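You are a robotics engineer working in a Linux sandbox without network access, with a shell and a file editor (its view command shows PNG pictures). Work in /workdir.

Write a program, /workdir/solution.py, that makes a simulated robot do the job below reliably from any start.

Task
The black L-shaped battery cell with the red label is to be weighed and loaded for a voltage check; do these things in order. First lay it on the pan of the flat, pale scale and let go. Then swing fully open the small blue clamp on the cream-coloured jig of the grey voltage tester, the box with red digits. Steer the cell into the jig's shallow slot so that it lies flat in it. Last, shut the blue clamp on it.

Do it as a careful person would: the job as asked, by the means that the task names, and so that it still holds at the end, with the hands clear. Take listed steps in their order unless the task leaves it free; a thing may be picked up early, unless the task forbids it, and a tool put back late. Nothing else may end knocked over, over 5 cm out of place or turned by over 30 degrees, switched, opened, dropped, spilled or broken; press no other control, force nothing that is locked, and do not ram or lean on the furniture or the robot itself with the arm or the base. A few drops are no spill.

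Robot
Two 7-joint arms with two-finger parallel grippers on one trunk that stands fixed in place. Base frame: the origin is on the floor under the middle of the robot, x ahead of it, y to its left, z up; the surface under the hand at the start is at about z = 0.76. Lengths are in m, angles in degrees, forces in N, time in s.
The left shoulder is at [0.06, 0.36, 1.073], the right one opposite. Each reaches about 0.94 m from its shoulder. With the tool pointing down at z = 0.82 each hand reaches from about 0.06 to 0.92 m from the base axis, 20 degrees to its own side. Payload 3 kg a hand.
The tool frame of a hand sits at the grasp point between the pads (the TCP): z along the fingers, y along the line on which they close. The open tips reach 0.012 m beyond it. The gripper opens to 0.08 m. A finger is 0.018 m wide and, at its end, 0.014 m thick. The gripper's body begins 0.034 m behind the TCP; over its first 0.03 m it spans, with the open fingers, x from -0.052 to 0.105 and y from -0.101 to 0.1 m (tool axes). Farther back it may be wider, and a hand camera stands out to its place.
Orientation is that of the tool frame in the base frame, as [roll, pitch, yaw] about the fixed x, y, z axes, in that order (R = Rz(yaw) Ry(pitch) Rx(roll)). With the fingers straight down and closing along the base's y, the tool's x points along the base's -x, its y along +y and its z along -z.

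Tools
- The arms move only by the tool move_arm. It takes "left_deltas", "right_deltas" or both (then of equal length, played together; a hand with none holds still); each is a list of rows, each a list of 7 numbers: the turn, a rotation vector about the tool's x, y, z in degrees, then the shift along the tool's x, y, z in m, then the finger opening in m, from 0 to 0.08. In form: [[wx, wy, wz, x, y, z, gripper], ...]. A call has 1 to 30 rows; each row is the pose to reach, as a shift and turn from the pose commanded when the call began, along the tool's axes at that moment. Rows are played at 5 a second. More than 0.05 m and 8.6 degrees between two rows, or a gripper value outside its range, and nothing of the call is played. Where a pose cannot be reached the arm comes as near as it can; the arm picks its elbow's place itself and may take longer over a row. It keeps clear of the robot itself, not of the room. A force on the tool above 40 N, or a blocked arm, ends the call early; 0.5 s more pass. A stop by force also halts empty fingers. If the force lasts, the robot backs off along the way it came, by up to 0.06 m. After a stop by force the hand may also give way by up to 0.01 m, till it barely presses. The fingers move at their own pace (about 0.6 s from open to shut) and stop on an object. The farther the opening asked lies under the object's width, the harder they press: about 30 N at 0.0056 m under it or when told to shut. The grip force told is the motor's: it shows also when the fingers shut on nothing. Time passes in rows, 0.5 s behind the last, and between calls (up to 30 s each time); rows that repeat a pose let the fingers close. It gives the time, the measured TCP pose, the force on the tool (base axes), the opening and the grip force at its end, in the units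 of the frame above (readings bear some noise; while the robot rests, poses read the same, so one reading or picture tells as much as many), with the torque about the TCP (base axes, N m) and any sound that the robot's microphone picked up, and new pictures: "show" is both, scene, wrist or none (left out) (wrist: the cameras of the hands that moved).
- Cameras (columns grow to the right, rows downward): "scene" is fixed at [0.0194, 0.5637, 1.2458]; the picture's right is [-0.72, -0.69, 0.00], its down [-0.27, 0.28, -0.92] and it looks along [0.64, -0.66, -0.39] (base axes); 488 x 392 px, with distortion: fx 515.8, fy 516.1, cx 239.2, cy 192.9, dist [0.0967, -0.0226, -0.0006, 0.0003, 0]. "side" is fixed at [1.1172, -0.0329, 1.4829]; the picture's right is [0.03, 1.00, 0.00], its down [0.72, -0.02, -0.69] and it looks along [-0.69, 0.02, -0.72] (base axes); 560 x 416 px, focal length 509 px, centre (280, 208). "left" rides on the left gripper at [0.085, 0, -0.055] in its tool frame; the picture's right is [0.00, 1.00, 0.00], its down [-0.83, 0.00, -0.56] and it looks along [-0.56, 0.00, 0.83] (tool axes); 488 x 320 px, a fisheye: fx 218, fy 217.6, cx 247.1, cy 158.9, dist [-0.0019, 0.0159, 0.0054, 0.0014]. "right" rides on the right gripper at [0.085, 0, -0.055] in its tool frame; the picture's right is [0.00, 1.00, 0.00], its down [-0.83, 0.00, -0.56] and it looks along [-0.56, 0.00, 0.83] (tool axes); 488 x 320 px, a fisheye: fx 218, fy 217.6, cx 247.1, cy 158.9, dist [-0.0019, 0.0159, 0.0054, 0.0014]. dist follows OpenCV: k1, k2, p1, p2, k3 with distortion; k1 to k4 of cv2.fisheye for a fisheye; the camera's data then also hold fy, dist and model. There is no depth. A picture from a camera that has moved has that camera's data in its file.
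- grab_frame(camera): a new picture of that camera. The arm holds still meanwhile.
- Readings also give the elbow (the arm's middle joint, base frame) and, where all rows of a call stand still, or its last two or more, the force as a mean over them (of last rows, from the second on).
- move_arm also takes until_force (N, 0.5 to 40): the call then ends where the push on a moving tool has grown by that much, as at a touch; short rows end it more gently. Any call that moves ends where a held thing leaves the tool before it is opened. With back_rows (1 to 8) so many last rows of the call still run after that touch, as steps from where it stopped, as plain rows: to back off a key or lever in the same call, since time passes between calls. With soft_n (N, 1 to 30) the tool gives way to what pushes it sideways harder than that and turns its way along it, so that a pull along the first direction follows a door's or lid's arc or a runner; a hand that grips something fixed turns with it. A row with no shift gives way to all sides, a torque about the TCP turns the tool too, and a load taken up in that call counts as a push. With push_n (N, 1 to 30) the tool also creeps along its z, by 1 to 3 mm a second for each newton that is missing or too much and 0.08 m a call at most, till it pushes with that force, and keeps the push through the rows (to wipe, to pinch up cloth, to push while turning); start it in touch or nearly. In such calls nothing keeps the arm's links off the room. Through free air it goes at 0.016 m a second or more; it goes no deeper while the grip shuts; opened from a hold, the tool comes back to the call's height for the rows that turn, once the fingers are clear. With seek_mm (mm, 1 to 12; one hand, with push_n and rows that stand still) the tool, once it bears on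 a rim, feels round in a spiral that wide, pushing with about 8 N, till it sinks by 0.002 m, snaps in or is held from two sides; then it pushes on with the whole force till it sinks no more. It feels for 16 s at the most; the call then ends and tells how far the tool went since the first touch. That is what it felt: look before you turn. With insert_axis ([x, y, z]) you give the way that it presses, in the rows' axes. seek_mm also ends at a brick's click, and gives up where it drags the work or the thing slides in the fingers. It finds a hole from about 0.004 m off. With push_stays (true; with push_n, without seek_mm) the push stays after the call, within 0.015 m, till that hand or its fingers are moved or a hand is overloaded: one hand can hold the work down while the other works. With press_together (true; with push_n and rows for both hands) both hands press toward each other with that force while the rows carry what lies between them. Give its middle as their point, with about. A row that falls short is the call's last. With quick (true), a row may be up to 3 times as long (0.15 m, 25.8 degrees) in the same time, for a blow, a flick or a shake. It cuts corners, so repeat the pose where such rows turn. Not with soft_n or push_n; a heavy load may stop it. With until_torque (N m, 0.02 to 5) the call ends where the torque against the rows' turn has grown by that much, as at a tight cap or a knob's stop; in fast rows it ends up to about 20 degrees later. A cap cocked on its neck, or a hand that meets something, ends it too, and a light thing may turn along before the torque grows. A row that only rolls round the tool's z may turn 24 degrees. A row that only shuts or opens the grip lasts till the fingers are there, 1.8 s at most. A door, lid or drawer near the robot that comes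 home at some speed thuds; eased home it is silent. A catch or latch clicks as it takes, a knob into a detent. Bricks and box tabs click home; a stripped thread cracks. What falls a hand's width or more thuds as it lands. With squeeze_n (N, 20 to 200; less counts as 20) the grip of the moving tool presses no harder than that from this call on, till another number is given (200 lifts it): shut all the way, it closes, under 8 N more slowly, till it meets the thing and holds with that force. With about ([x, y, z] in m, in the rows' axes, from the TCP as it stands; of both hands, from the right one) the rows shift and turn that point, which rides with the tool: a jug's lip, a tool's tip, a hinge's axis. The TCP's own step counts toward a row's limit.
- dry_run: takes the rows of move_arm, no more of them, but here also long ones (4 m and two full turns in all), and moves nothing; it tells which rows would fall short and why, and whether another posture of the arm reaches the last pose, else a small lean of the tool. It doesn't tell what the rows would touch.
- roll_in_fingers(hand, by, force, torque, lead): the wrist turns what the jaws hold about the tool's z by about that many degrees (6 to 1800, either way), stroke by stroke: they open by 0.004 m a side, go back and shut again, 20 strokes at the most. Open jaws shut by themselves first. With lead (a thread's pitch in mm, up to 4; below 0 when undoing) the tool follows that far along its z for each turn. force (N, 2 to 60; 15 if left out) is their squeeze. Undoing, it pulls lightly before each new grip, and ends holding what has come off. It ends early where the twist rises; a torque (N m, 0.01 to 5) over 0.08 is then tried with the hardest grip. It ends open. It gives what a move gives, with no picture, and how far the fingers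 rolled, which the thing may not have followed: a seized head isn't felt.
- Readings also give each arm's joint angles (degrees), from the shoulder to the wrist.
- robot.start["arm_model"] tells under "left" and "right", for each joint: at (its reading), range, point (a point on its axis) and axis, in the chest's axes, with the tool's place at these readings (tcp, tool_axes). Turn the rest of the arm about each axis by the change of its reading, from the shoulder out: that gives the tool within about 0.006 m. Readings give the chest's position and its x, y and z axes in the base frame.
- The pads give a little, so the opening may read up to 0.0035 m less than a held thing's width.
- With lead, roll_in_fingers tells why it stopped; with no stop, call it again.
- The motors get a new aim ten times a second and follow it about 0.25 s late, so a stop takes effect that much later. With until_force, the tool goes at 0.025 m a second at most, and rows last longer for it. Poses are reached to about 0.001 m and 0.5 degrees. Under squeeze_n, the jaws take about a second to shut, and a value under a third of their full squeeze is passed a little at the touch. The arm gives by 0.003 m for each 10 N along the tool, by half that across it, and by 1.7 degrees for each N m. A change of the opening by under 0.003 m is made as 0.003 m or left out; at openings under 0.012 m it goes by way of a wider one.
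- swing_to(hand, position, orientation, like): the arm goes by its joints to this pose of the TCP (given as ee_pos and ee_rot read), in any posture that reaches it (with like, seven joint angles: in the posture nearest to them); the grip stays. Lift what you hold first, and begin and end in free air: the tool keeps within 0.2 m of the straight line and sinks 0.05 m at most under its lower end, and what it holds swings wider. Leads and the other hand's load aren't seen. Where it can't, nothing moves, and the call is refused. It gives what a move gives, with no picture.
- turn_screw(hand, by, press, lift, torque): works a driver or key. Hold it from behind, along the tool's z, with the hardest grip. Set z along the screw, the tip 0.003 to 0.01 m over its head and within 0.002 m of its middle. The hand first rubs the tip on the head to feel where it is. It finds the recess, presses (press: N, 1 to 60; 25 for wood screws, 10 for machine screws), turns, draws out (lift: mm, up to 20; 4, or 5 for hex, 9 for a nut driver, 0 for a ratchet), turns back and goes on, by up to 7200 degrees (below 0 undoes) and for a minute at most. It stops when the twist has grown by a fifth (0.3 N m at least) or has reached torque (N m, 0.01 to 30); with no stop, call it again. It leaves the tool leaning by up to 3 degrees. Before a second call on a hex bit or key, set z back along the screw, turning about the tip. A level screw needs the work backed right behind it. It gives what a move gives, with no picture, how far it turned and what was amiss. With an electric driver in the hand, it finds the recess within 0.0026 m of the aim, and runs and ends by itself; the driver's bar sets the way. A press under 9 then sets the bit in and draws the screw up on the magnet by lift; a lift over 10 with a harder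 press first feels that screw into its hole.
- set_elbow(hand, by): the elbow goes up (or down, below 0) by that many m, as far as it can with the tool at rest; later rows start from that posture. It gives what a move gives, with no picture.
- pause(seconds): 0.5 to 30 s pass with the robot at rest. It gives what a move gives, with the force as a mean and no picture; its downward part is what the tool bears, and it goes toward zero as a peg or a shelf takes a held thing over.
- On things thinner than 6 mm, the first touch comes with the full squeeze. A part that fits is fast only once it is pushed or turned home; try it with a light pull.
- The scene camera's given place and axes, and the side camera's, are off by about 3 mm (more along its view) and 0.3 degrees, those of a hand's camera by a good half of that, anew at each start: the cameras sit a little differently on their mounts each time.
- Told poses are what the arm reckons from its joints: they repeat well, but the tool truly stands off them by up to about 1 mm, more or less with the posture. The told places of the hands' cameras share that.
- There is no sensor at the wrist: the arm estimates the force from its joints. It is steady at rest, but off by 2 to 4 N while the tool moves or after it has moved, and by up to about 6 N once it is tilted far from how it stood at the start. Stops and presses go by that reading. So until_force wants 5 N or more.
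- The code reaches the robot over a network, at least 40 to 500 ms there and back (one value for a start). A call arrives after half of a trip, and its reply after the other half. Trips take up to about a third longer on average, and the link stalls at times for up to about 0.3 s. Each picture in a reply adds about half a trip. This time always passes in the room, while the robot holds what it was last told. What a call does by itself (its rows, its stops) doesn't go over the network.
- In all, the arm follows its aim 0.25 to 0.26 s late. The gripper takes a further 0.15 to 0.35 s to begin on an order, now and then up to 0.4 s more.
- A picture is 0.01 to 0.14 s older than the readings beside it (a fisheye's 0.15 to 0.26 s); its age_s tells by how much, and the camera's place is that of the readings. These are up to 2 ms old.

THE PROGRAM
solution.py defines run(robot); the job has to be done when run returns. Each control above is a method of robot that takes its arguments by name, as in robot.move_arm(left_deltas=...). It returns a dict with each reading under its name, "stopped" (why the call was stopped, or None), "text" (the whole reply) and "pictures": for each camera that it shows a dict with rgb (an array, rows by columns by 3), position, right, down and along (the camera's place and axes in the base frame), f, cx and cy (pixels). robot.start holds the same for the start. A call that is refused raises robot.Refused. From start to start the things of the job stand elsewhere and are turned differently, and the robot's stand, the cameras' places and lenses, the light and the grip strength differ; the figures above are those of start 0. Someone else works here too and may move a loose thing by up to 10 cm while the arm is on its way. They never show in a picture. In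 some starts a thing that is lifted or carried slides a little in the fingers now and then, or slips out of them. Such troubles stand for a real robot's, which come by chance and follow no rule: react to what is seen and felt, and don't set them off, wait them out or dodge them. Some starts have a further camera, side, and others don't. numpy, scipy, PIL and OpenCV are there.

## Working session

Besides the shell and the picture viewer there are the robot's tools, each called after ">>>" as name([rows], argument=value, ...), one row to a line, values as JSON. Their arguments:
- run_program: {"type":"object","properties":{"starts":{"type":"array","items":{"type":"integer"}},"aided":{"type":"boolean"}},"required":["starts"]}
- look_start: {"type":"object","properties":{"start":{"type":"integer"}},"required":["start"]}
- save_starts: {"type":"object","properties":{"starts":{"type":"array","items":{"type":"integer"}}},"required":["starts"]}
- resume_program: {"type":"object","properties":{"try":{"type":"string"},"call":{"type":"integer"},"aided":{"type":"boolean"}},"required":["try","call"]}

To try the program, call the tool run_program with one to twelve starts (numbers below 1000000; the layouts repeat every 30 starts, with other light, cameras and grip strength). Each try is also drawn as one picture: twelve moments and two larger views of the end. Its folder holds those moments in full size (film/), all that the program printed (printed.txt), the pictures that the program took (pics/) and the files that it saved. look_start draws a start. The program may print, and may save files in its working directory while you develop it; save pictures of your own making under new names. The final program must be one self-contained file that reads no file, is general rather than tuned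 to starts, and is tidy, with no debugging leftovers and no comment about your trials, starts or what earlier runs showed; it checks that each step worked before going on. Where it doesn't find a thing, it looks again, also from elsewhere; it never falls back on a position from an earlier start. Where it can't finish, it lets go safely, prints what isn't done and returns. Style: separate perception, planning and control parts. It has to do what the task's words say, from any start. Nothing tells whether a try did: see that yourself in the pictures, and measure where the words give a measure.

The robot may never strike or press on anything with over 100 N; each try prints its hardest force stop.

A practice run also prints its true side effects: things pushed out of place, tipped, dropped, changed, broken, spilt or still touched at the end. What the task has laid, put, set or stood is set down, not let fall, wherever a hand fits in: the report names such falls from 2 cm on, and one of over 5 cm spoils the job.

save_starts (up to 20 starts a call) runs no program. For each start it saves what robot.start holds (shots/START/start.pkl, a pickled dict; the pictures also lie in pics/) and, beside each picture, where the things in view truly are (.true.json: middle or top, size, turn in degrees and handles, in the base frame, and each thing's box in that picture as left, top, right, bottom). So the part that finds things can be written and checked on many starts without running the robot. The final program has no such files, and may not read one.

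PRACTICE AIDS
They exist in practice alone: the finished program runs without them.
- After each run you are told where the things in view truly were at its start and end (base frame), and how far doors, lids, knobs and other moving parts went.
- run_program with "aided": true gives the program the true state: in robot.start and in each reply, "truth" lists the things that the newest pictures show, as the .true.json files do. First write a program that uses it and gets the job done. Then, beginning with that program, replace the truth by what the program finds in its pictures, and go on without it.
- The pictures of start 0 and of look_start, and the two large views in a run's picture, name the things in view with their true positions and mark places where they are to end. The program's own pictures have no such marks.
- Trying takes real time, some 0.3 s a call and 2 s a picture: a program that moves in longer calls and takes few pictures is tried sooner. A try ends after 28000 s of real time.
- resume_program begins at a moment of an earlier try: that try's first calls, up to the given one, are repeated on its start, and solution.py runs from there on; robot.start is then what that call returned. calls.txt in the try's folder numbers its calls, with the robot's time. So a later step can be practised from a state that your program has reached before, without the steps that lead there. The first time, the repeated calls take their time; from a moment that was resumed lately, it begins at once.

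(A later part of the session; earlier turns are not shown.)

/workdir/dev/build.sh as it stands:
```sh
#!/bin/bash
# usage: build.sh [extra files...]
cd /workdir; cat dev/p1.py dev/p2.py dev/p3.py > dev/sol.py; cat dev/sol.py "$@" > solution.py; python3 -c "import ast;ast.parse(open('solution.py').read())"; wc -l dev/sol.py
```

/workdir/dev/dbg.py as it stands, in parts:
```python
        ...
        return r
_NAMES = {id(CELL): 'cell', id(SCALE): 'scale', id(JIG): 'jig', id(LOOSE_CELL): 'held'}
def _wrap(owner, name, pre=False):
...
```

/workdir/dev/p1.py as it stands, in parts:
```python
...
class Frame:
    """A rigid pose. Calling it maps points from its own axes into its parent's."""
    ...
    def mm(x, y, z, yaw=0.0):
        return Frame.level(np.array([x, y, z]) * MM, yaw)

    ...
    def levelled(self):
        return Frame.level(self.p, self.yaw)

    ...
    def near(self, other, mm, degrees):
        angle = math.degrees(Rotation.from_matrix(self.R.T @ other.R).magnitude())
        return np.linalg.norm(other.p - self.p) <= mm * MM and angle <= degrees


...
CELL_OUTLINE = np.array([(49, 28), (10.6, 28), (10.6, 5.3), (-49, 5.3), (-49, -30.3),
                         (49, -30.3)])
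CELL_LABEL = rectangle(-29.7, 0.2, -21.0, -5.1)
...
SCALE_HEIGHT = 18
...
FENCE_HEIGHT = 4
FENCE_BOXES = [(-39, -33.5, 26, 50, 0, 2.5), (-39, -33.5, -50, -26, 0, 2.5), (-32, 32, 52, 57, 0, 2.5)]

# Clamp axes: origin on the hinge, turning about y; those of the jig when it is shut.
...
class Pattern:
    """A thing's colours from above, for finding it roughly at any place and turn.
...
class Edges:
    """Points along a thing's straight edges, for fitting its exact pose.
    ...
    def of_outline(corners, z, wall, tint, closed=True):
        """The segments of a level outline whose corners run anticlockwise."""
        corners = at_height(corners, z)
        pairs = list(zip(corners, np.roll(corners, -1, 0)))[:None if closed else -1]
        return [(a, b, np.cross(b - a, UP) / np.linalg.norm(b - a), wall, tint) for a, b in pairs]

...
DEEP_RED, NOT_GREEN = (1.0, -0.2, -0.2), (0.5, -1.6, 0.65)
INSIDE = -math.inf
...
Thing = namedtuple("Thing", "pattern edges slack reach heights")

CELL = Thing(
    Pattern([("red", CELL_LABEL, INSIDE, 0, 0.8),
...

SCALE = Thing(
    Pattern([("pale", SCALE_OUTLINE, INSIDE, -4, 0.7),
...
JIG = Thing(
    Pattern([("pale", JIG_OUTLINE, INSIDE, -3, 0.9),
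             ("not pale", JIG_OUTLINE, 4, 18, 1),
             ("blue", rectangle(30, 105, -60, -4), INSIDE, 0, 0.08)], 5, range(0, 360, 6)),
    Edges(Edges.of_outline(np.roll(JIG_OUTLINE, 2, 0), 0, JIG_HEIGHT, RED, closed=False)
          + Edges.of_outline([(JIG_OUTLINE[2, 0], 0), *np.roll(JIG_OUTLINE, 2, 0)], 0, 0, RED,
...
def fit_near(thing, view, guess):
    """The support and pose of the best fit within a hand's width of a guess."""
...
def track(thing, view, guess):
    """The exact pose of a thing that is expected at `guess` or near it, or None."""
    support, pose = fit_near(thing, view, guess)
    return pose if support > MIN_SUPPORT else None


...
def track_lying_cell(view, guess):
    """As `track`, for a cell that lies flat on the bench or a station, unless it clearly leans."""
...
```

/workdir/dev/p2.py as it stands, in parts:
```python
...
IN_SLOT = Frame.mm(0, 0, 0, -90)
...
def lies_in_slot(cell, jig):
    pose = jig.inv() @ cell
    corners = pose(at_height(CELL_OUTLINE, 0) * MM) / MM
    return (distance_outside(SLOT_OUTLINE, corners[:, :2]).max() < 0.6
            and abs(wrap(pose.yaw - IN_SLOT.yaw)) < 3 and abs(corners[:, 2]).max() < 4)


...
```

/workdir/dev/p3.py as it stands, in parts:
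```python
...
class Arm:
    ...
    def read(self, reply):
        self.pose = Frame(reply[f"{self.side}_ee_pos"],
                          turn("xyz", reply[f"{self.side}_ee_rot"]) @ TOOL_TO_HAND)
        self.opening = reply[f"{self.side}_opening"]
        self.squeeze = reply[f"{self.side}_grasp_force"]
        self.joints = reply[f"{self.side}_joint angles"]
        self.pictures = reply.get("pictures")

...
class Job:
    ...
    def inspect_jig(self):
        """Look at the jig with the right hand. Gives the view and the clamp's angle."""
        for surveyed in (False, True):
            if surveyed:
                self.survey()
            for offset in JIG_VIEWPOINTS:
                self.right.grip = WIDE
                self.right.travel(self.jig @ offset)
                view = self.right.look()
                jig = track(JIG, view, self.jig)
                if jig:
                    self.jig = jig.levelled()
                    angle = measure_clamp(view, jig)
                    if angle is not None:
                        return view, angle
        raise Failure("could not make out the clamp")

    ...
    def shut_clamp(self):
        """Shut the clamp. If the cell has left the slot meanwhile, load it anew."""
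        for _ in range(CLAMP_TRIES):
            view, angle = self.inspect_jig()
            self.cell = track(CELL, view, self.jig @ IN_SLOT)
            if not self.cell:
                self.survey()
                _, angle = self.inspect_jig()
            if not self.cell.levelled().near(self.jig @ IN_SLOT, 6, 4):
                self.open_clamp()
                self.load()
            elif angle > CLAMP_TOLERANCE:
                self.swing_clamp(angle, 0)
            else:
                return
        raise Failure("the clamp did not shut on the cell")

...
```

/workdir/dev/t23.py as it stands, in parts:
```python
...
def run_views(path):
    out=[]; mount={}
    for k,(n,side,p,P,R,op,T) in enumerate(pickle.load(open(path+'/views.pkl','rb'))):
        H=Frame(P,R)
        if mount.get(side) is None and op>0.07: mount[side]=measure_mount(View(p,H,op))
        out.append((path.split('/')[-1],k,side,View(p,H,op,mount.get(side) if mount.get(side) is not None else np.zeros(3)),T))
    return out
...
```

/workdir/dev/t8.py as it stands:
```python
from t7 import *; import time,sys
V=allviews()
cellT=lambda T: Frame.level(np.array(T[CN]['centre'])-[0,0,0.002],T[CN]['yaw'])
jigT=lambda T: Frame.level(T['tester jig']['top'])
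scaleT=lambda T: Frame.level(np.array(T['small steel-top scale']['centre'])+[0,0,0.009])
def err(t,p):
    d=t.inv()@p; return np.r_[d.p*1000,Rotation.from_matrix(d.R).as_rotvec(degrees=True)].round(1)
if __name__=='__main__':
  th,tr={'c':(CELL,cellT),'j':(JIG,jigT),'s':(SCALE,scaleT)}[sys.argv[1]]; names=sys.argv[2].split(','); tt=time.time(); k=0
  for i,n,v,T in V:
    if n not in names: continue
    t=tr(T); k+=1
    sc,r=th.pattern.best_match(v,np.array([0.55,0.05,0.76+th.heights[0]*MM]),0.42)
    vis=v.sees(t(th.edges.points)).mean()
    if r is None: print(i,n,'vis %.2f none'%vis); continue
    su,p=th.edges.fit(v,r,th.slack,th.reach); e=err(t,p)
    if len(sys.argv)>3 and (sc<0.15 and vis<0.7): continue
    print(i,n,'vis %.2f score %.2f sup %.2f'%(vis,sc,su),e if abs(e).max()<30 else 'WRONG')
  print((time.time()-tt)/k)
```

View /workdir/v/a.png

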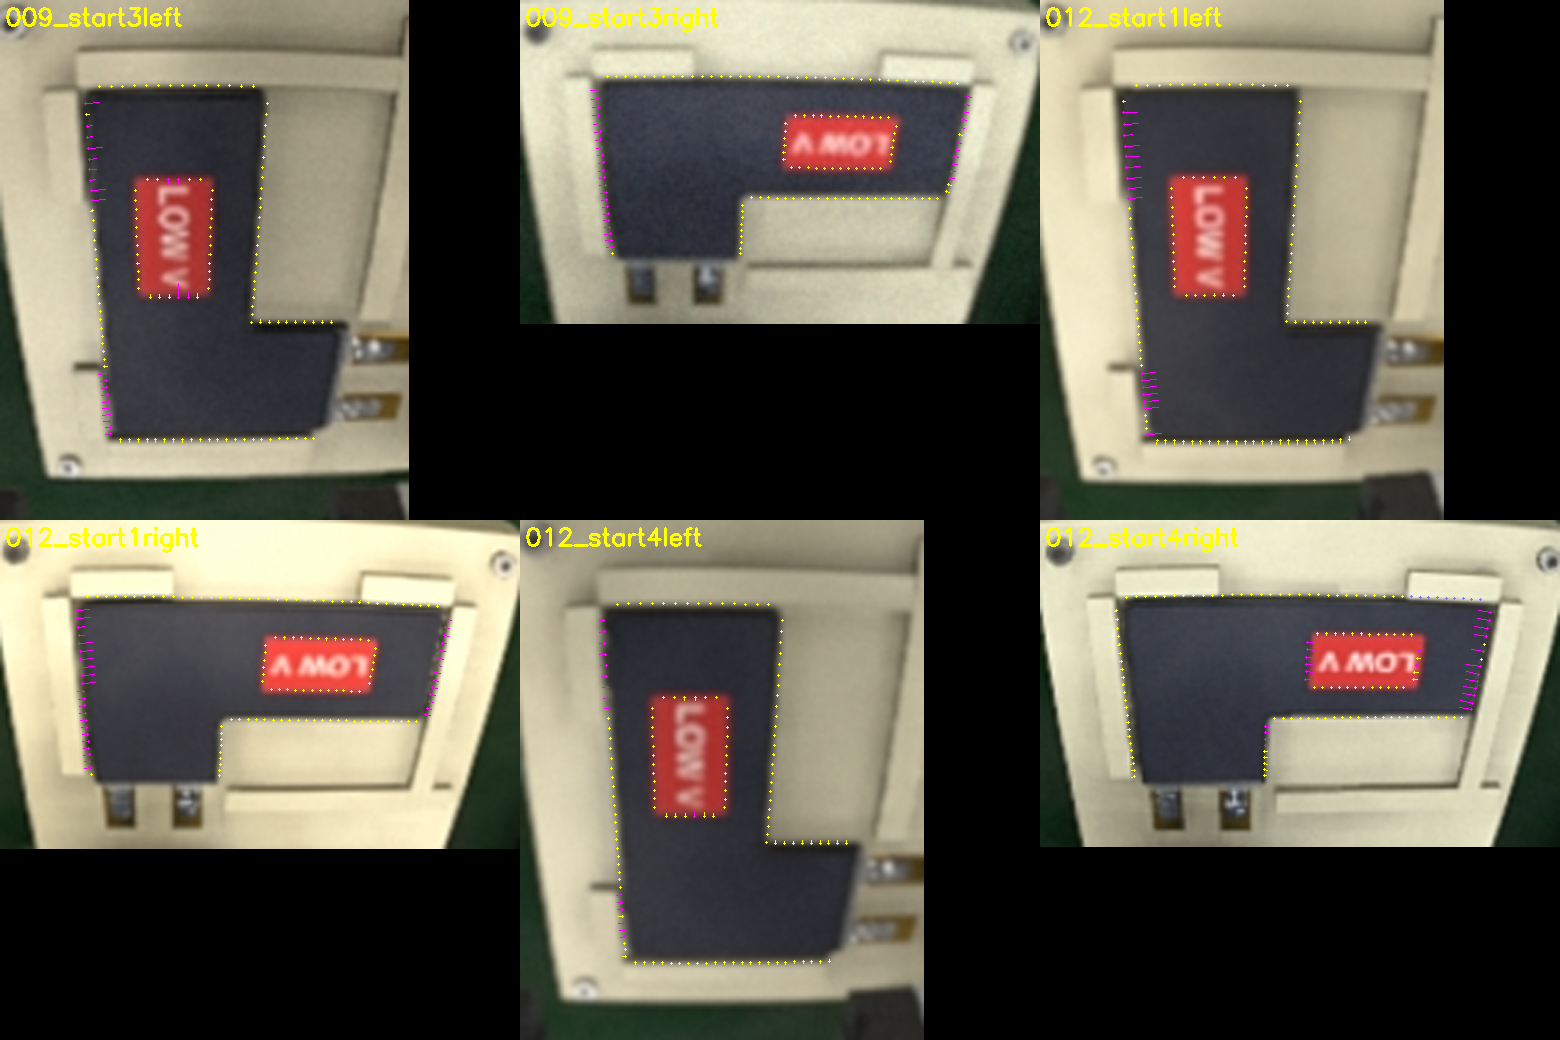

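```bash
cd /workdir; python3 - <<'EOF'
s=open('dev/p1.py').read()
s=s.replace("FENCE_BOXES = [(-39, -33.5, 26, 50, 0, 2.5), (-39, -33.5, -50, -26, 0, 2.5), (-32, 32, 52, 57, 0, 2.5)]\n","")
old=s[s.index("CELL = Thing("):s.index("SCALE = Thing(")]
new='''def cell_edges(*runs):
    """The edges of the label and of these runs of the cell's outline."""
    rims = [Edges.of_outline(run, 2.9, 2.9, NOT_GREEN, closed=False) for run in runs]
    return Edges(sum(rims, Edges.of_outline(CELL_LABEL, 3.6, 0, DEEP_RED)), 2.5, 2.5)


CELL = Thing(
    Pattern([("red", CELL_LABEL, INSIDE, 0, 0.8),
             ("dark", CELL_OUTLINE, INSIDE, -2, 0.85),
             ("not dark", CELL_OUTLINE, 2.5, 10, 1)], 3.5, range(0, 360, 8)),
    cell_edges(np.roll(CELL_OUTLINE, -1, 0)),
    slack=(6, 6, 0.5, 0.3, 0.3, 5), reach=5, heights=(0, SCALE_HEIGHT))
LOOSE_CELL = CELL._replace(slack=(6, 6, 8, 5, 5, 5))

# In the slot only the edges that lie away from its fences show clearly.
SEATED_CELL = CELL._replace(edges=cell_edges(CELL_OUTLINE[1:4], [(-25, -30.3), (25, -30.3)]))

'''
s=s.replace(old,"\n"+new)
open('dev/p1.py','w').write(s)
EOF
cd dev; cat > t25.py <<'EOF'
from t23 import *; from ov import overlay; from show import sheet
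rng=np.random.default_rng(0)
for d in sorted(glob.glob('/workdir/runs/009_*')+glob.glob('/workdir/runs/012_*')):
    out=[]
    for r,k,side,v,T in run_views(d):
        if CN in T and 'tester jig' in T and np.hypot(*(np.array(T[CN]['centre'])-T['tester jig']['top'])[:2])<0.004 and v.opening>0.04:
            j=track(JIG,v,jigT(T)); slot=j.levelled()@Frame.mm(0,0,0,-90); s0,c=fit_near(SEATED_CELL,v,slot)
            out.append(side[0]+' %.2f %s'%(s0,err(slot,c)[[0,1,2,5]]))
    print(r,' | '.join(out))
EOF
python3 t25.py
```

```text
009_start16 l 1.00 [-0.7  0.4  0.2  0.1] | r 1.00 [-1.2  0.7  0.  -0.1] | r 1.00 [-1.2  0.8  0.1 -0.1]
009_start3 l 0.97 [-0.1 -0.1  0.2 -0.2] | r 1.00 [-0.9  0.3  0.1 -0.2] | r 1.00 [-1.   0.3  0.  -0.1]
009_start7 l 1.00 [-0.5  0.7  0.2 -0.3] | r 1.00 [-1.2  1.1  0.  -0.2] | r 1.00 [-1.1  1.   0.1 -0.4]
009_start9 l 1.00 [-0.3  0.5  0.2  0. ] | r 1.00 [-1.   0.9  0.2 -0.3] | r 1.00 [-1.1  0.9  0.1 -0.4]
012_start0 l 0.99 [ 0.  -0.3  0.2 -0. ] | r 1.00 [-0.8  0.1  0.2  0. ] | r 1.00 [-0.7  0.1  0.1  0.1]
012_start1 l 1.00 [-0.1  0.3  0.2  0.1] | r 1.00 [-0.8  0.7 -0.  -0.1] | r 1.00 [-0.7  0.6  0.1 -0.1]
012_start2 l 1.00 [ 0.2  0.3  0.1 -0.1] | r 1.00 [-0.5  0.7  0.1 -0.1] | r 1.00 [-0.5  0.6  0.2 -0.3]
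012_start4 l 0.99 [ 0.1 -0.4  0.1  0.1] | r 1.00 [-0.8  0.   0.1 -0. ] | r 1.00 [-0.7 -0.   0.1 -0.1]
012_start5 l 1.00 [-0.4  0.1  0.2  0.1] | r 0.99 [-1.2  0.4  0.1  0. ] | r 1.00 [-1.2  0.5  0.  -0.1]
012_start6 l 1.00 [-0.1 -0.4  0.2 -0.1] | r 1.00 [-0.8  0.1 -0.  -0.2] | r 1.00 [-0.7  0.  -0.  -0.1]
```

```bash
cd /workdir; python3 - <<'EOF'
s=open('dev/p3.py').read()
old='''        jig = track(JIG, view, self.jig)
        view.blinds.append((jig or self.jig, FENCE_BOXES))
        self.cell = track_lying_cell(view, place)
        return bool(self.cell and jig) and lies_in_slot(self.cell, jig)
'''
new='''        self.cell, jig = track(SEATED_CELL, view, place), track(JIG, view, self.jig)
        return bool(self.cell and jig) and lies_in_slot(self.cell, jig)
'''
assert old in s; s=s.replace(old,new)
s=s.replace("self.cell = track(CELL, view, self.jig @ IN_SLOT)","self.cell = track(SEATED_CELL, view, self.jig @ IN_SLOT)")
s=s.replace("self.cell.levelled().near(self.jig @ IN_SLOT, 6, 4)","self.cell.near(self.jig @ IN_SLOT, 5, 4)")
open('dev/p3.py','w').write(s)
s=open('dev/dbg.py').read()
s=s.replace("id(LOOSE_CELL): 'held'","id(LOOSE_CELL): 'held', id(SEATED_CELL): 'seated'")
open('dev/dbg.py','w').write(s)
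EOF
dev/build.sh dev/dbg.py
```

```text
1095 dev/sol.py
```

>>> run_program(starts=[8,10,11,12,13,14,15,17], aided=true)

```text
start 8: the program ran to its end; ended at 211 s after 95 calls; force stops 0; side effects: none; picture: runs/013_start8/film.png
truly, at the start (base frame, m): red-flagged battery cell middle [0.416, -0.191, 0.762], turned -80.0 degrees; small steel-top scale pan top [0.718, 0.175, 0.778], turned -90.0 degrees; blue tester clamp middle [0.698, -0.211, 0.796], turned to -0.0 degrees (shut 0.0, open 62.0); tester jig top [0.65, -0.18, 0.778], turned -90.0 degrees; gauge zero key middle [0.619, 0.0, 0.921], slid to -0.0 (shut 0.0, open 0.002); orange gauge lifter middle [0.638, 0.025, 0.828], slid to -0.0 (shut 0.0, open 0.02); small steel-top scale tare button middle [0.614, 0.12, 0.779], slid to -0.0 (shut 0.0, open 0.002); battery cell middle [0.425, -0.575, 0.862], turned -88.0 degrees; battery cell middle [0.524, -0.573, 0.862], turned -89.0 degrees; thickness gauge middle [0.675, 0.0, 0.855], turned -90.0 degrees; small steel-top scale middle [0.7, 0.175, 0.769], turned -90.0 degrees; cell tabs middle [0.463, -0.605, 0.863], turned to 17.4 degrees (shut 0.0, open 20.0); battery cell middle [0.327, -0.577, 0.862], turned -88.0 degrees; cell tabs middle [0.364, -0.607, 0.863], turned to 17.4 degrees (shut 0.0, open 20.0); cell tabs middle [0.562, -0.603, 0.863], turned to 17.4 degrees (shut 0.0, open 20.0); cell tray middle [0.426, -0.637, 0.861], turned -89.0 degrees
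truly, at the end (base frame, m): red-flagged battery cell middle [0.65, -0.18, 0.78], turned -90.0 degrees; small steel-top scale pan top [0.718, 0.175, 0.778], turned -90.0 degrees; blue tester clamp middle [0.698, -0.211, 0.796], turned to 0.8 degrees (shut 0.0, open 62.0); tester jig top [0.65, -0.18, 0.778], turned -90.0 degrees; battery cell middle [0.425, -0.575, 0.862], turned -88.0 degrees; battery cell middle [0.327, -0.577, 0.862], turned -88.0 degrees; cell tabs middle [0.364, -0.607, 0.863], turned to 17.4 degrees (shut 0.0, open 20.0); cell tabs middle [0.463, -0.605, 0.863], turned to 17.4 degrees (shut 0.0, open 20.0); battery cell middle [0.524, -0.573, 0.862], turned -89.0 degrees; cell tray middle [0.426, -0.637, 0.861], turned -89.0 degrees; cell tray middle [0.426, -0.637, 0.852], turned -89.0 degrees; cell tray middle [0.426, -0.637, 0.842], turned -89.0 degrees; cell tray middle [0.426, -0.637, 0.833], turned -89.0 degrees; cell tray middle [0.426, -0.637, 0.823], turned -89.0 degrees; cell tabs middle [0.562, -0.603, 0.863], turned to 17.4 degrees (shut 0.0, open 20.0); cell tray middle [0.426, -0.637, 0.814], turned -89.0 degrees
truly, parts that move: blue tester clamp turns from 0 (shut) to 62 (open) degrees: -0 at the start, -0 to 62 on the way, 0.8 at the end; gauge zero key slides from 0 (shut) to 2 (open) mm: -0 at the start, -0 to -0 on the way, -0 at the end; orange gauge lifter slides from 0 (shut) to 20 (open) mm: -0 at the start, -0 to -0 on the way, -0 at the end; small steel-top scale tare button slides from 0 (shut) to 2 (open) mm: -0 at the start, -0 to -0 on the way, -0 at the end; cell tabs turns from 0 (shut) to 20 (open) degrees: 17.4 at the start, 17.4 to 17.4 on the way, 17.4 at the end; cell tabs turns from 0 (shut) to 20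 (open) degrees: 17.4 at the start, 17.4 to 17.4 on the way, 17.4 at the end; cell tabs turns from 0 (shut) to 20 (open) degrees: 17.4 at the start, 17.4 to 17.4 on the way, 17.4 at the end; cell tabs turns from 0 (shut) to 20 (open) degrees: -0 at the start, -0.4 to 1 on the way, -0.1 at the end
Done: find the cell, the scale and the jig
Done: lay the cell on the scale
Done: open the clamp
Done: lay the cell in the slot
Done: shut the clamp on the cell

start 10: the program ran to its end; ended at 206 s after 98 calls; force stops 0; side effects: none; picture: runs/013_start10/film.png
truly, at the start (base frame, m): red-flagged battery cell middle [0.409, -0.094, 0.762], turned -7.0 degrees; small steel-top scale pan top [0.718, 0.275, 0.778], turned -90.0 degrees; blue tester clamp middle [0.698, -0.111, 0.796], turned to -0.0 degrees (shut 0.0, open 62.0); tester jig top [0.65, -0.08, 0.778], turned -90.0 degrees; gauge zero key middle [0.619, 0.1, 0.921], slid to -0.0 (shut 0.0, open 0.002); orange gauge lifter middle [0.638, 0.125, 0.828], slid to -0.0 (shut 0.0, open 0.02); small steel-top scale tare button middle [0.614, 0.22, 0.779], slid to -0.0 (shut 0.0, open 0.002); thickness gauge middle [0.675, 0.1, 0.855], turned -90.0 degrees; battery cell middle [0.524, -0.473, 0.862], turned -89.0 degrees; battery cell middle [0.425, -0.475, 0.862], turned -88.0 degrees; small steel-top scale middle [0.7, 0.275, 0.769], turned -90.0 degrees; cell tabs middle [0.463, -0.505, 0.863], turned to 17.4 degrees (shut 0.0, open 20.0); cell tabs middle [0.444, -0.06, 0.762], turned to -0.0 degrees (shut 0.0, open 20.0); cell tabs middle [0.562, -0.503, 0.863], turned to 17.4 degrees (shut 0.0, open 20.0); battery cell middle [0.327, -0.477, 0.862], turned -88.0 degrees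; cell tabs middle [0.364, -0.507, 0.863], turned to 17.4 degrees (shut 0.0, open 20.0)
truly, at the end (base frame, m): red-flagged battery cell middle [0.65, -0.08, 0.78], turned -90.0 degrees; small steel-top scale pan top [0.718, 0.275, 0.778], turned -90.0 degrees; blue tester clamp middle [0.698, -0.111, 0.796], turned to 0.8 degrees (shut 0.0, open 62.0); tester jig top [0.65, -0.08, 0.778], turned -90.0 degrees; battery cell middle [0.425, -0.475, 0.862], turned -88.0 degrees; cell tabs middle [0.364, -0.507, 0.863], turned to 17.4 degrees (shut 0.0, open 20.0); battery cell middle [0.327, -0.477, 0.862], turned -88.0 degrees; cell tabs middle [0.463, -0.505, 0.863], turned to 17.4 degrees (shut 0.0, open 20.0); cell tray middle [0.426, -0.537, 0.861], turned -89.0 degrees; cell tray middle [0.426, -0.537, 0.852], turned -89.0 degrees; cell tray middle [0.426, -0.537, 0.842], turned -89.0 degrees; battery cell middle [0.524, -0.473, 0.862], turned -89.0 degrees; cell tray middle [0.426, -0.537, 0.833], turned -89.0 degrees; cell tray middle [0.426, -0.537, 0.823], turned -89.0 degrees; battery cell middle [0.33, -0.601, 0.862], turned -89.0 degrees; cell tabs middle [0.368, -0.631, 0.863], turned to 12.7 degrees (shut 0.0, open 20.0)
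truly, parts that move: blue tester clamp turns from 0 (shut) to 62 (open) degrees: -0 at the start, -0 to 62 on the way, 0.8 at the end; gauge zero key slides from 0 (shut) to 2 (open) mm: -0 at the start, -0 to -0 on the way, -0 at the end; orange gauge lifter slides from 0 (shut) to 20 (open) mm: -0 at the start, -0 to -0 on the way, -0 at the end; small steel-top scale tare button slides from 0 (shut) to 2 (open) mm: -0 at the start, -0 to -0 on the way, -0 at the end; cell tabs turns from 0 (shut) to 20 (open) degrees: 17.4 at the start, 17.4 to 17.4 on the way, 17.4 at the end; cell tabs turns from 0 (shut) to 20 (open) degrees: -0 at the start, -0 to -0 on the way, -0 at the end; cell tabs turns from 0 (shut) to 20 (open) degrees: 17.4 at the start, 17.4 to 17.4 on the way, 17.4 at the end; cell tabs turns from 0 (shut) to 20 (open) degrees: 17.4 at the start, 17.4 to 17.4 on the way, 17.4 at the end
Done: find the cell, the scale and the jig
Done: lay the cell on the scale
Done: open the clamp
Done: lay the cell in the slot
Done: shut the clamp on the cell

start 11: the program ran to its end; ended at 279 s after 119 calls; force stops 0; side effects: none; picture: runs/013_start11/film.png
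truly, at the start (base frame, m): red-flagged battery cell middle [0.435, 0.275, 0.762], turned 69.0 degrees; small steel-top scale pan top [0.718, 0.225, 0.778], turned -90.0 degrees; blue tester clamp middle [0.698, -0.161, 0.796], turned to -0.0 degrees (shut 0.0, open 62.0); tester jig top [0.65, -0.13, 0.778], turned -90.0 degrees; gauge zero key middle [0.62, 0.05, 0.921], slid to -0.0 (shut 0.0, open 0.002); orange gauge lifter middle [0.638, 0.075, 0.828], slid to -0.0 (shut 0.0, open 0.02); small steel-top scale tare button middle [0.614, 0.17, 0.779], slid to -0.0 (shut 0.0, open 0.002); thickness gauge middle [0.675, 0.05, 0.855], turned -90.0 degrees; small steel-top scale middle [0.7, 0.225, 0.769], turned -90.0 degrees; tester power switch middle [0.737, -0.078, 0.801], turned to 22.0 degrees (shut -22.0, open 22.0); cell tabs middle [0.411, 0.317, 0.762], turned to -0.0 degrees (shut 0.0, open 20.0); battery cell middle [0.524, -0.523, 0.862], turned -89.0 degrees; battery cell middle [0.425, -0.525, 0.862], turned -88.0 degrees; cell tabs middle [0.562, -0.553, 0.863], turned to 17.4 degrees (shut 0.0, open 20.0); cell tabs middle [0.463, -0.555, 0.863], turned to 17.4 degrees (shut 0.0, open 20.0); red air valve middle [0.944, -0.18, 0.953], turned to 0.0 degrees (shut 0.0, open 90.0)
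truly, at the end (base frame, m): red-flagged battery cell middle [0.65, -0.13, 0.78], turned -90.0 degrees; small steel-top scale pan top [0.718, 0.225, 0.778], turned -90.0 degrees; blue tester clamp middle [0.698, -0.161, 0.796], turned to 0.8 degrees (shut 0.0, open 62.0); tester jig top [0.65, -0.13, 0.778], turned -90.0 degrees; battery cell middle [0.425, -0.525, 0.862], turned -88.0 degrees; battery cell middle [0.326, -0.528, 0.862], turned -89.0 degrees; cell tabs middle [0.364, -0.557, 0.863], turned to 17.4 degrees (shut 0.0, open 20.0); cell tabs middle [0.463, -0.555, 0.863], turned to 17.4 degrees (shut 0.0, open 20.0); cell tray middle [0.426, -0.587, 0.861], turned -89.0 degrees; cell tray middle [0.426, -0.587, 0.852], turned -89.0 degrees; battery cell middle [0.524, -0.523, 0.862], turned -89.0 degrees; cell tray middle [0.426, -0.587, 0.842], turned -89.0 degrees; cell tray middle [0.426, -0.587, 0.833], turned -89.0 degrees; cell tray middle [0.426, -0.587, 0.823], turned -89.0 degrees; cell tabs middle [0.562, -0.553, 0.863], turned to 17.4 degrees (shut 0.0, open 20.0); cell tray middle [0.426, -0.587, 0.814], turned -89.0 degrees
truly, parts that move: blue tester clamp turns from 0 (shut) to 62 (open) degrees: -0 at the start, -0 to 62 on the way, 0.8 at the end; gauge zero key slides from 0 (shut) to 2 (open) mm: -0 at the start, -0 to -0 on the way, -0 at the end; orange gauge lifter slides from 0 (shut) to 20 (open) mm: -0 at the start, -0 to -0 on the way, -0 at the end; small steel-top scale tare button slides from 0 (shut) to 2 (open) mm: -0 at the start, -0 to -0 on the way, -0 at the end; tester power switch turns from -22 (shut) to 22 (open) degrees: 22 at the start, 22 to 22 on the way, 22 at the end; cell tabs turns from 0 (shut) to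 20 (open) degrees: -0 at the start, -0 to -0 on the way, -0 at the end; cell tabs turns from 0 (shut) to 20 (open) degrees: 17.4 at the start, 17.4 to 17.4 on the way, 17.4 at the end; cell tabs turns from 0 (shut) to 20 (open) degrees: 17.4 at the start, 17.4 to 17.4 on the way, 17.4 at the end
Done: find the cell, the scale and the jig
Done: lay the cell on the scale
Done: open the clamp
Done: lay the cell in the slot
Done: shut the clamp on the cell

start 12: the program ran to its end; ended at 215 s after 115 calls; force stops 0; side effects: none; picture: runs/013_start12/film.png
truly, at the start (base frame, m): red-flagged battery cell middle [0.379, 0.162, 0.762], turned 54.0 degrees; small steel-top scale pan top [0.718, 0.225, 0.778], turned -90.0 degrees; blue tester clamp middle [0.698, -0.161, 0.796], turned to -0.0 degrees (shut 0.0, open 62.0); tester jig top [0.65, -0.13, 0.778], turned -90.0 degrees; gauge zero key middle [0.62, 0.05, 0.921], slid to -0.0 (shut 0.0, open 0.002); orange gauge lifter middle [0.638, 0.075, 0.828], slid to -0.0 (shut 0.0, open 0.02); small steel-top scale tare button middle [0.614, 0.17, 0.779], slid to -0.0 (shut 0.0, open 0.002); small steel-top scale middle [0.7, 0.225, 0.769], turned -90.0 degrees; thickness gauge middle [0.675, 0.05, 0.855], turned -90.0 degrees; tester power switch middle [0.737, -0.078, 0.801], turned to 22.0 degrees (shut -22.0, open 22.0); cell tabs middle [0.366, 0.209, 0.762], turned to -0.0 degrees (shut 0.0, open 20.0); battery cell middle [0.524, -0.523, 0.862], turned -89.0 degrees; cell tabs middle [0.562, -0.553, 0.863], turned to 17.4 degrees (shut 0.0, open 20.0); battery cell middle [0.425, -0.525, 0.862], turned -88.0 degrees; cell tabs middle [0.463, -0.555, 0.863], turned to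 17.4 degrees (shut 0.0, open 20.0); red air valve middle [0.944, -0.18, 0.953], turned to 0.0 degrees (shut 0.0, open 90.0)
truly, at the end (base frame, m): red-flagged battery cell middle [0.651, -0.13, 0.78], turned -90.0 degrees; small steel-top scale pan top [0.718, 0.225, 0.778], turned -90.0 degrees; blue tester clamp middle [0.698, -0.161, 0.796], turned to 0.8 degrees (shut 0.0, open 62.0); tester jig top [0.65, -0.13, 0.778], turned -90.0 degrees; battery cell middle [0.425, -0.525, 0.862], turned -88.0 degrees; battery cell middle [0.326, -0.528, 0.862], turned -89.0 degrees; cell tabs middle [0.364, -0.557, 0.863], turned to 17.4 degrees (shut 0.0, open 20.0); cell tabs middle [0.463, -0.555, 0.863], turned to 17.4 degrees (shut 0.0, open 20.0); cell tray middle [0.426, -0.587, 0.861], turned -89.0 degrees; cell tray middle [0.426, -0.587, 0.852], turned -89.0 degrees; battery cell middle [0.524, -0.523, 0.862], turned -89.0 degrees; cell tray middle [0.426, -0.587, 0.842], turned -89.0 degrees; cell tray middle [0.426, -0.587, 0.833], turned -89.0 degrees; cell tray middle [0.426, -0.587, 0.823], turned -89.0 degrees; cell tabs middle [0.562, -0.553, 0.863], turned to 17.4 degrees (shut 0.0, open 20.0); cell tray middle [0.426, -0.587, 0.814], turned -89.0 degrees
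truly, parts that move: blue tester clamp turns from 0 (shut) to 62 (open) degrees: -0 at the start, -0 to 62 on the way, 0.8 at the end; gauge zero key slides from 0 (shut) to 2 (open) mm: -0 at the start, -0 to -0 on the way, -0 at the end; orange gauge lifter slides from 0 (shut) to 20 (open) mm: -0 at the start, -0 to -0 on the way, -0 at the end; small steel-top scale tare button slides from 0 (shut) to 2 (open) mm: -0 at the start, -0 to -0 on the way, -0 at the end; tester power switch turns from -22 (shut) to 22 (open) degrees: 22 at the start, 22 to 22 on the way, 22 at the end; cell tabs turns from 0 (shut) to 20 (open) degrees: -0 at the start, -0 to -0 on the way, -0 at the end; cell tabs turns from 0 (shut) to 20 (open) degrees: 17.4 at the start, 17.4 to 17.4 on the way, 17.4 at the end; cell tabs turns from 0 (shut) to 20 (open) degrees: 17.4 at the start, 17.4 to 17.4 on the way, 17.4 at the end
Done: find the cell, the scale and the jig
Done: lay the cell on the scale
Done: open the clamp
Done: lay the cell in the slot
Done: shut the clamp on the cell

start 13: the program ran to its end; ended at 195 s after 98 calls; force stops 0; side effects: none; picture: runs/013_start13/film.png
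truly, at the start (base frame, m): red-flagged battery cell middle [0.431, 0.212, 0.762], turned -134.0 degrees; small steel-top scale pan top [0.718, 0.175, 0.778], turned -90.0 degrees; blue tester clamp middle [0.698, -0.211, 0.796], turned to -0.0 degrees (shut 0.0, open 62.0); tester jig top [0.65, -0.18, 0.778], turned -90.0 degrees; gauge zero key middle [0.619, 0.0, 0.921], slid to -0.0 (shut 0.0, open 0.002); small steel-top scale middle [0.7, 0.175, 0.769], turned -90.0 degrees; small steel-top scale tare button middle [0.614, 0.12, 0.779], slid to -0.0 (shut 0.0, open 0.002); orange gauge lifter middle [0.638, 0.025, 0.828], slid to -0.0 (shut 0.0, open 0.02); battery cell middle [0.524, -0.573, 0.862], turned -89.0 degrees; battery cell middle [0.425, -0.575, 0.862], turned -88.0 degrees; thickness gauge middle [0.675, 0.0, 0.855], turned -90.0 degrees; cell tabs middle [0.463, -0.605, 0.863], turned to 17.4 degrees (shut 0.0, open 20.0); cell tabs middle [0.562, -0.603, 0.863], turned to 17.4 degrees (shut 0.0, open 20.0); cell tray middle [0.755, 0.425, 0.766], turned -90.0 degrees; cell tabs middle [0.436, 0.164, 0.762], turned to -0.0 degrees (shut 0.0, open 20.0); battery cell middle [0.327, -0.577, 0.862], turned -88.0 degrees
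truly, at the end (base frame, m): red-flagged battery cell middle [0.65, -0.18, 0.78], turned -90.0 degrees; small steel-top scale pan top [0.718, 0.175, 0.778], turned -90.0 degrees; blue tester clamp middle [0.698, -0.211, 0.796], turned to 0.8 degrees (shut 0.0, open 62.0); tester jig top [0.65, -0.18, 0.778], turned -90.0 degrees; battery cell middle [0.425, -0.575, 0.862], turned -88.0 degrees; battery cell middle [0.327, -0.577, 0.862], turned -88.0 degrees; cell tabs middle [0.364, -0.607, 0.863], turned to 17.4 degrees (shut 0.0, open 20.0); cell tabs middle [0.463, -0.605, 0.863], turned to 17.4 degrees (shut 0.0, open 20.0); battery cell middle [0.524, -0.573, 0.862], turned -89.0 degrees; cell tray middle [0.426, -0.637, 0.861], turned -89.0 degrees; cell tray middle [0.426, -0.637, 0.852], turned -89.0 degrees; cell tray middle [0.426, -0.637, 0.842], turned -89.0 degrees; cell tray middle [0.426, -0.637, 0.833], turned -89.0 degrees; cell tray middle [0.426, -0.637, 0.823], turned -89.0 degrees; cell tabs middle [0.562, -0.603, 0.863], turned to 17.4 degrees (shut 0.0, open 20.0); cell tray middle [0.426, -0.637, 0.814], turned -89.0 degrees
truly, parts that move: blue tester clamp turns from 0 (shut) to 62 (open) degrees: -0 at the start, -0 to 62 on the way, 0.8 at the end; gauge zero key slides from 0 (shut) to 2 (open) mm: -0 at the start, -0 to -0 on the way, -0 at the end; small steel-top scale tare button slides from 0 (shut) to 2 (open) mm: -0 at the start, -0 to -0 on the way, -0 at the end; orange gauge lifter slides from 0 (shut) to 20 (open) mm: -0 at the start, -0 to -0 on the way, -0 at the end; cell tabs turns from 0 (shut) to 20 (open) degrees: 17.4 at the start, 17.4 to 17.4 on the way, 17.4 at the end; cell tabs turns from 0 (shut) to 20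 (open) degrees: 17.4 at the start, 17.4 to 17.4 on the way, 17.4 at the end; cell tabs turns from 0 (shut) to 20 (open) degrees: -0 at the start, -0 to -0 on the way, -0 at the end; cell tabs turns from 0 (shut) to 20 (open) degrees: -0 at the start, -0.5 to 1.3 on the way, -0.1 at the end
Done: find the cell, the scale and the jig
Done: lay the cell on the scale
Done: open the clamp
Done: lay the cell in the slot
Done: shut the clamp on the cell

start 14: the program ran to its end; ended at 221 s after 105 calls; force stops 0; side effects: none; picture: runs/013_start14/film.png
truly, at the start (base frame, m): red-flagged battery cell middle [0.365, -0.113, 0.762], turned -119.0 degrees; small steel-top scale pan top [0.718, 0.275, 0.778], turned -90.0 degrees; blue tester clamp middle [0.698, -0.111, 0.796], turned to -0.0 degrees (shut 0.0, open 62.0); tester jig top [0.65, -0.08, 0.778], turned -90.0 degrees; gauge zero key middle [0.62, 0.1, 0.921], slid to -0.0 (shut 0.0, open 0.002); orange gauge lifter middle [0.638, 0.125, 0.828], slid to -0.0 (shut 0.0, open 0.02); thickness gauge middle [0.675, 0.1, 0.855], turned -90.0 degrees; small steel-top scale tare button middle [0.614, 0.22, 0.779], slid to -0.0 (shut 0.0, open 0.002); small steel-top scale middle [0.7, 0.275, 0.769], turned -90.0 degrees; battery cell middle [0.524, -0.473, 0.862], turned -89.0 degrees; cell tabs middle [0.562, -0.503, 0.863], turned to 17.4 degrees (shut 0.0, open 20.0); cell tabs middle [0.463, -0.505, 0.863], turned to 17.4 degrees (shut 0.0, open 20.0); battery cell middle [0.425, -0.475, 0.862], turned -88.0 degrees; tester power switch middle [0.737, -0.028, 0.801], turned to 22.0 degrees (shut -22.0, open 22.0); battery cell middle [0.666, -0.465, 0.767], turned -88.0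 degrees; cell tray middle [0.426, -0.537, 0.861], turned -89.0 degrees
truly, at the end (base frame, m): red-flagged battery cell middle [0.65, -0.08, 0.78], turned -90.0 degrees; small steel-top scale pan top [0.718, 0.275, 0.778], turned -90.0 degrees; blue tester clamp middle [0.698, -0.111, 0.796], turned to 0.8 degrees (shut 0.0, open 62.0); tester jig top [0.65, -0.08, 0.778], turned -90.0 degrees; battery cell middle [0.425, -0.475, 0.862], turned -88.0 degrees; cell tabs middle [0.364, -0.507, 0.863], turned to 17.4 degrees (shut 0.0, open 20.0); battery cell middle [0.326, -0.478, 0.862], turned -89.0 degrees; cell tabs middle [0.463, -0.505, 0.863], turned to 17.4 degrees (shut 0.0, open 20.0); cell tray middle [0.426, -0.537, 0.861], turned -89.0 degrees; cell tray middle [0.426, -0.537, 0.852], turned -89.0 degrees; cell tray middle [0.426, -0.537, 0.842], turned -89.0 degrees; battery cell middle [0.524, -0.473, 0.862], turned -89.0 degrees; cell tray middle [0.426, -0.537, 0.833], turned -89.0 degrees; cell tray middle [0.426, -0.537, 0.823], turned -89.0 degrees; battery cell middle [0.329, -0.601, 0.862], turned -89.0 degrees; cell tabs middle [0.367, -0.631, 0.863], turned to 12.7 degrees (shut 0.0, open 20.0)
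truly, parts that move: blue tester clamp turns from 0 (shut) to 62 (open) degrees: -0 at the start, -0 to 62 on the way, 0.8 at the end; gauge zero key slides from 0 (shut) to 2 (open) mm: -0 at the start, -0 to -0 on the way, -0 at the end; orange gauge lifter slides from 0 (shut) to 20 (open) mm: -0 at the start, -0 to -0 on the way, -0 at the end; small steel-top scale tare button slides from 0 (shut) to 2 (open) mm: -0 at the start, -0 to -0 on the way, -0 at the end; cell tabs turns from 0 (shut) to 20 (open) degrees: 17.4 at the start, 17.4 to 17.4 on the way, 17.4 at the end; cell tabs turns from 0 (shut) to 20 (open) degrees: 17.4 at the start, 17.4 to 17.4 on the way, 17.4 at the end; tester power switch turns from -22 (shut) to 22 (open) degrees: 22 at the start, 22 to 22 on the way, 22 at the end; cell tabs turns from 0 (shut) to 20 (open) degrees: -0 at the start, -0 to -0 on the way, -0 at the end
Done: find the cell, the scale and the jig
Done: lay the cell on the scale
Done: open the clamp
Done: lay the cell in the slot
Done: shut the clamp on the cell

start 15: the program ran to its end; ended at 195 s after 97 calls; force stops 0; side effects: none; picture: runs/013_start15/film.png
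truly, at the start (base frame, m): red-flagged battery cell middle [0.379, -0.021, 0.762], turned 170.0 degrees; small steel-top scale pan top [0.718, 0.225, 0.778], turned -90.0 degrees; blue tester clamp middle [0.698, -0.161, 0.796], turned to -0.0 degrees (shut 0.0, open 62.0); tester jig top [0.65, -0.13, 0.778], turned -90.0 degrees; gauge zero key middle [0.62, 0.05, 0.921], slid to -0.0 (shut 0.0, open 0.002); orange gauge lifter middle [0.638, 0.075, 0.828], slid to -0.0 (shut 0.0, open 0.02); small steel-top scale tare button middle [0.614, 0.17, 0.779], slid to -0.0 (shut 0.0, open 0.002); thickness gauge middle [0.675, 0.05, 0.855], turned -90.0 degrees; small steel-top scale middle [0.7, 0.225, 0.769], turned -90.0 degrees; tester power switch middle [0.737, -0.078, 0.801], turned to 22.0 degrees (shut -22.0, open 22.0); battery cell middle [0.524, -0.523, 0.862], turned -89.0 degrees; cell tabs middle [0.562, -0.553, 0.863], turned to 17.4 degrees (shut 0.0, open 20.0); battery cell middle [0.666, -0.515, 0.767], turned -88.0 degrees; red air valve middle [0.944, -0.18, 0.953], turned to 0.0 degrees (shut 0.0, open 90.0); battery cell middle [0.425, -0.525, 0.862], turned -88.0 degrees; battery cell middle [0.765, -0.511, 0.767], turned -88.0 degrees
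truly, at the end (base frame, m): red-flagged battery cell middle [0.65, -0.129, 0.78], turned -90.0 degrees; small steel-top scale pan top [0.718, 0.225, 0.778], turned -90.0 degrees; blue tester clamp middle [0.698, -0.161, 0.796], turned to 0.8 degrees (shut 0.0, open 62.0); tester jig top [0.65, -0.13, 0.778], turned -90.0 degrees; battery cell middle [0.425, -0.525, 0.862], turned -88.0 degrees; battery cell middle [0.326, -0.528, 0.862], turned -89.0 degrees; cell tabs middle [0.364, -0.557, 0.863], turned to 17.4 degrees (shut 0.0, open 20.0); cell tabs middle [0.463, -0.555, 0.863], turned to 17.4 degrees (shut 0.0, open 20.0); cell tray middle [0.426, -0.587, 0.861], turned -89.0 degrees; cell tray middle [0.426, -0.587, 0.852], turned -89.0 degrees; battery cell middle [0.524, -0.523, 0.862], turned -89.0 degrees; cell tray middle [0.426, -0.587, 0.842], turned -89.0 degrees; cell tray middle [0.426, -0.587, 0.833], turned -89.0 degrees; cell tray middle [0.426, -0.587, 0.823], turned -89.0 degrees; cell tabs middle [0.562, -0.553, 0.863], turned to 17.4 degrees (shut 0.0, open 20.0); cell tray middle [0.426, -0.587, 0.814], turned -89.0 degrees
truly, parts that move: blue tester clamp turns from 0 (shut) to 62 (open) degrees: -0 at the start, -0 to 62 on the way, 0.8 at the end; gauge zero key slides from 0 (shut) to 2 (open) mm: -0 at the start, -0 to -0 on the way, -0 at the end; orange gauge lifter slides from 0 (shut) to 20 (open) mm: -0 at the start, -0 to -0 on the way, -0 at the end; small steel-top scale tare button slides from 0 (shut) to 2 (open) mm: -0 at the start, -0 to -0 on the way, -0 at the end; tester power switch turns from -22 (shut) to 22 (open) degrees: 22 at the start, 22 to 22 on the way, 22 at the end; cell tabs turns from 0 (shut) to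 20 (open) degrees: 17.4 at the start, -0.4 to 17.4 on the way, -0.1 at the end; red air valve turns from 0 (shut) to 90 (open) degrees: 0 at the start, 0 to 0 on the way, 0 at the end; cell tabs turns from 0 (shut) to 20 (open) degrees: -0 at the start, -0 to -0 on the way, -0 at the end
Done: find the cell, the scale and the jig
Done: lay the cell on the scale
Done: open the clamp
Done: lay the cell in the slot
Done: shut the clamp on the cell

start 17: the program ran to its end; ended at 308 s after 163 calls; force stops 1, the hardest at 40 N; side effects: none; picture: runs/013_start17/film.png
truly, at the start (base frame, m): red-flagged battery cell middle [0.445, -0.021, 0.762], turned 99.0 degrees; small steel-top scale pan top [0.718, 0.225, 0.778], turned -90.0 degrees; blue tester clamp middle [0.698, -0.161, 0.796], turned to -0.0 degrees (shut 0.0, open 62.0); tester jig top [0.65, -0.13, 0.778], turned -90.0 degrees; gauge zero key middle [0.619, 0.05, 0.921], slid to -0.0 (shut 0.0, open 0.002); small steel-top scale tare button middle [0.614, 0.17, 0.779], slid to -0.0 (shut 0.0, open 0.002); orange gauge lifter middle [0.638, 0.075, 0.828], slid to -0.0 (shut 0.0, open 0.02); battery cell middle [0.524, -0.523, 0.862], turned -89.0 degrees; thickness gauge middle [0.675, 0.05, 0.855], turned -90.0 degrees; cell tabs middle [0.562, -0.553, 0.863], turned to 17.4 degrees (shut 0.0, open 20.0); small steel-top scale middle [0.7, 0.225, 0.769], turned -90.0 degrees; cell tabs middle [0.403, 0.003, 0.762], turned to -0.0 degrees (shut 0.0, open 20.0); tester power switch middle [0.737, -0.078, 0.801], turned to 22.0 degrees (shut -22.0, open 22.0); battery cell middle [0.666, -0.514, 0.767], turned -88.0 degrees; cell tabs middle [0.463, -0.555, 0.863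], turned to 17.4 degrees (shut 0.0, open 20.0); battery cell middle [0.425, -0.525, 0.862], turned -88.0 degrees
truly, at the end (base frame, m): red-flagged battery cell middle [0.65, -0.129, 0.78], turned -90.0 degrees; small steel-top scale pan top [0.718, 0.225, 0.778], turned -90.0 degrees; blue tester clamp middle [0.698, -0.161, 0.796], turned to 0.8 degrees (shut 0.0, open 62.0); tester jig top [0.65, -0.13, 0.778], turned -90.0 degrees; battery cell middle [0.425, -0.525, 0.862], turned -88.0 degrees; battery cell middle [0.327, -0.527, 0.862], turned -88.0 degrees; cell tabs middle [0.364, -0.557, 0.863], turned to 17.4 degrees (shut 0.0, open 20.0); cell tabs middle [0.463, -0.555, 0.863], turned to 17.4 degrees (shut 0.0, open 20.0); cell tray middle [0.426, -0.587, 0.861], turned -89.0 degrees; cell tray middle [0.426, -0.587, 0.852], turned -89.0 degrees; battery cell middle [0.524, -0.523, 0.862], turned -89.0 degrees; cell tray middle [0.426, -0.587, 0.842], turned -89.0 degrees; cell tray middle [0.426, -0.587, 0.833], turned -89.0 degrees; cell tray middle [0.426, -0.587, 0.823], turned -89.0 degrees; cell tabs middle [0.562, -0.553, 0.863], turned to 17.4 degrees (shut 0.0, open 20.0); cell tray middle [0.426, -0.587, 0.814], turned -89.0 degrees
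truly, parts that move: blue tester clamp turns from 0 (shut) to 62 (open) degrees: -0 at the start, -0 to 62 on the way, 0.8 at the end; gauge zero key slides from 0 (shut) to 2 (open) mm: -0 at the start, -0 to -0 on the way, -0 at the end; small steel-top scale tare button slides from 0 (shut) to 2 (open) mm: -0 at the start, -0 to -0 on the way, -0 at the end; orange gauge lifter slides from 0 (shut) to 20 (open) mm: -0 at the start, -0 to -0 on the way, -0 at the end; cell tabs turns from 0 (shut) to 20 (open) degrees: 17.4 at the start, 17.4 to 17.4 on the way, 17.4 at the end; cell tabs turns from 0 (shut) to 20 (open) degrees: -0 at the start, -0 to -0 on the way, -0 at the end; tester power switch turns from -22 (shut) to 22 (open) degrees: 22 at the start, 22 to 22 on the way, 22 at the end; cell tabs turns from 0 (shut) to 20 (open) degrees: 17.4 at the start, 17.4 to 17.4 on the way, 17.4 at the end
Done: find the cell, the scale and the jig
Done: lay the cell on the scale
Done: open the clamp
Done: lay the cell in the slot
Done: shut the clamp on the cell
```

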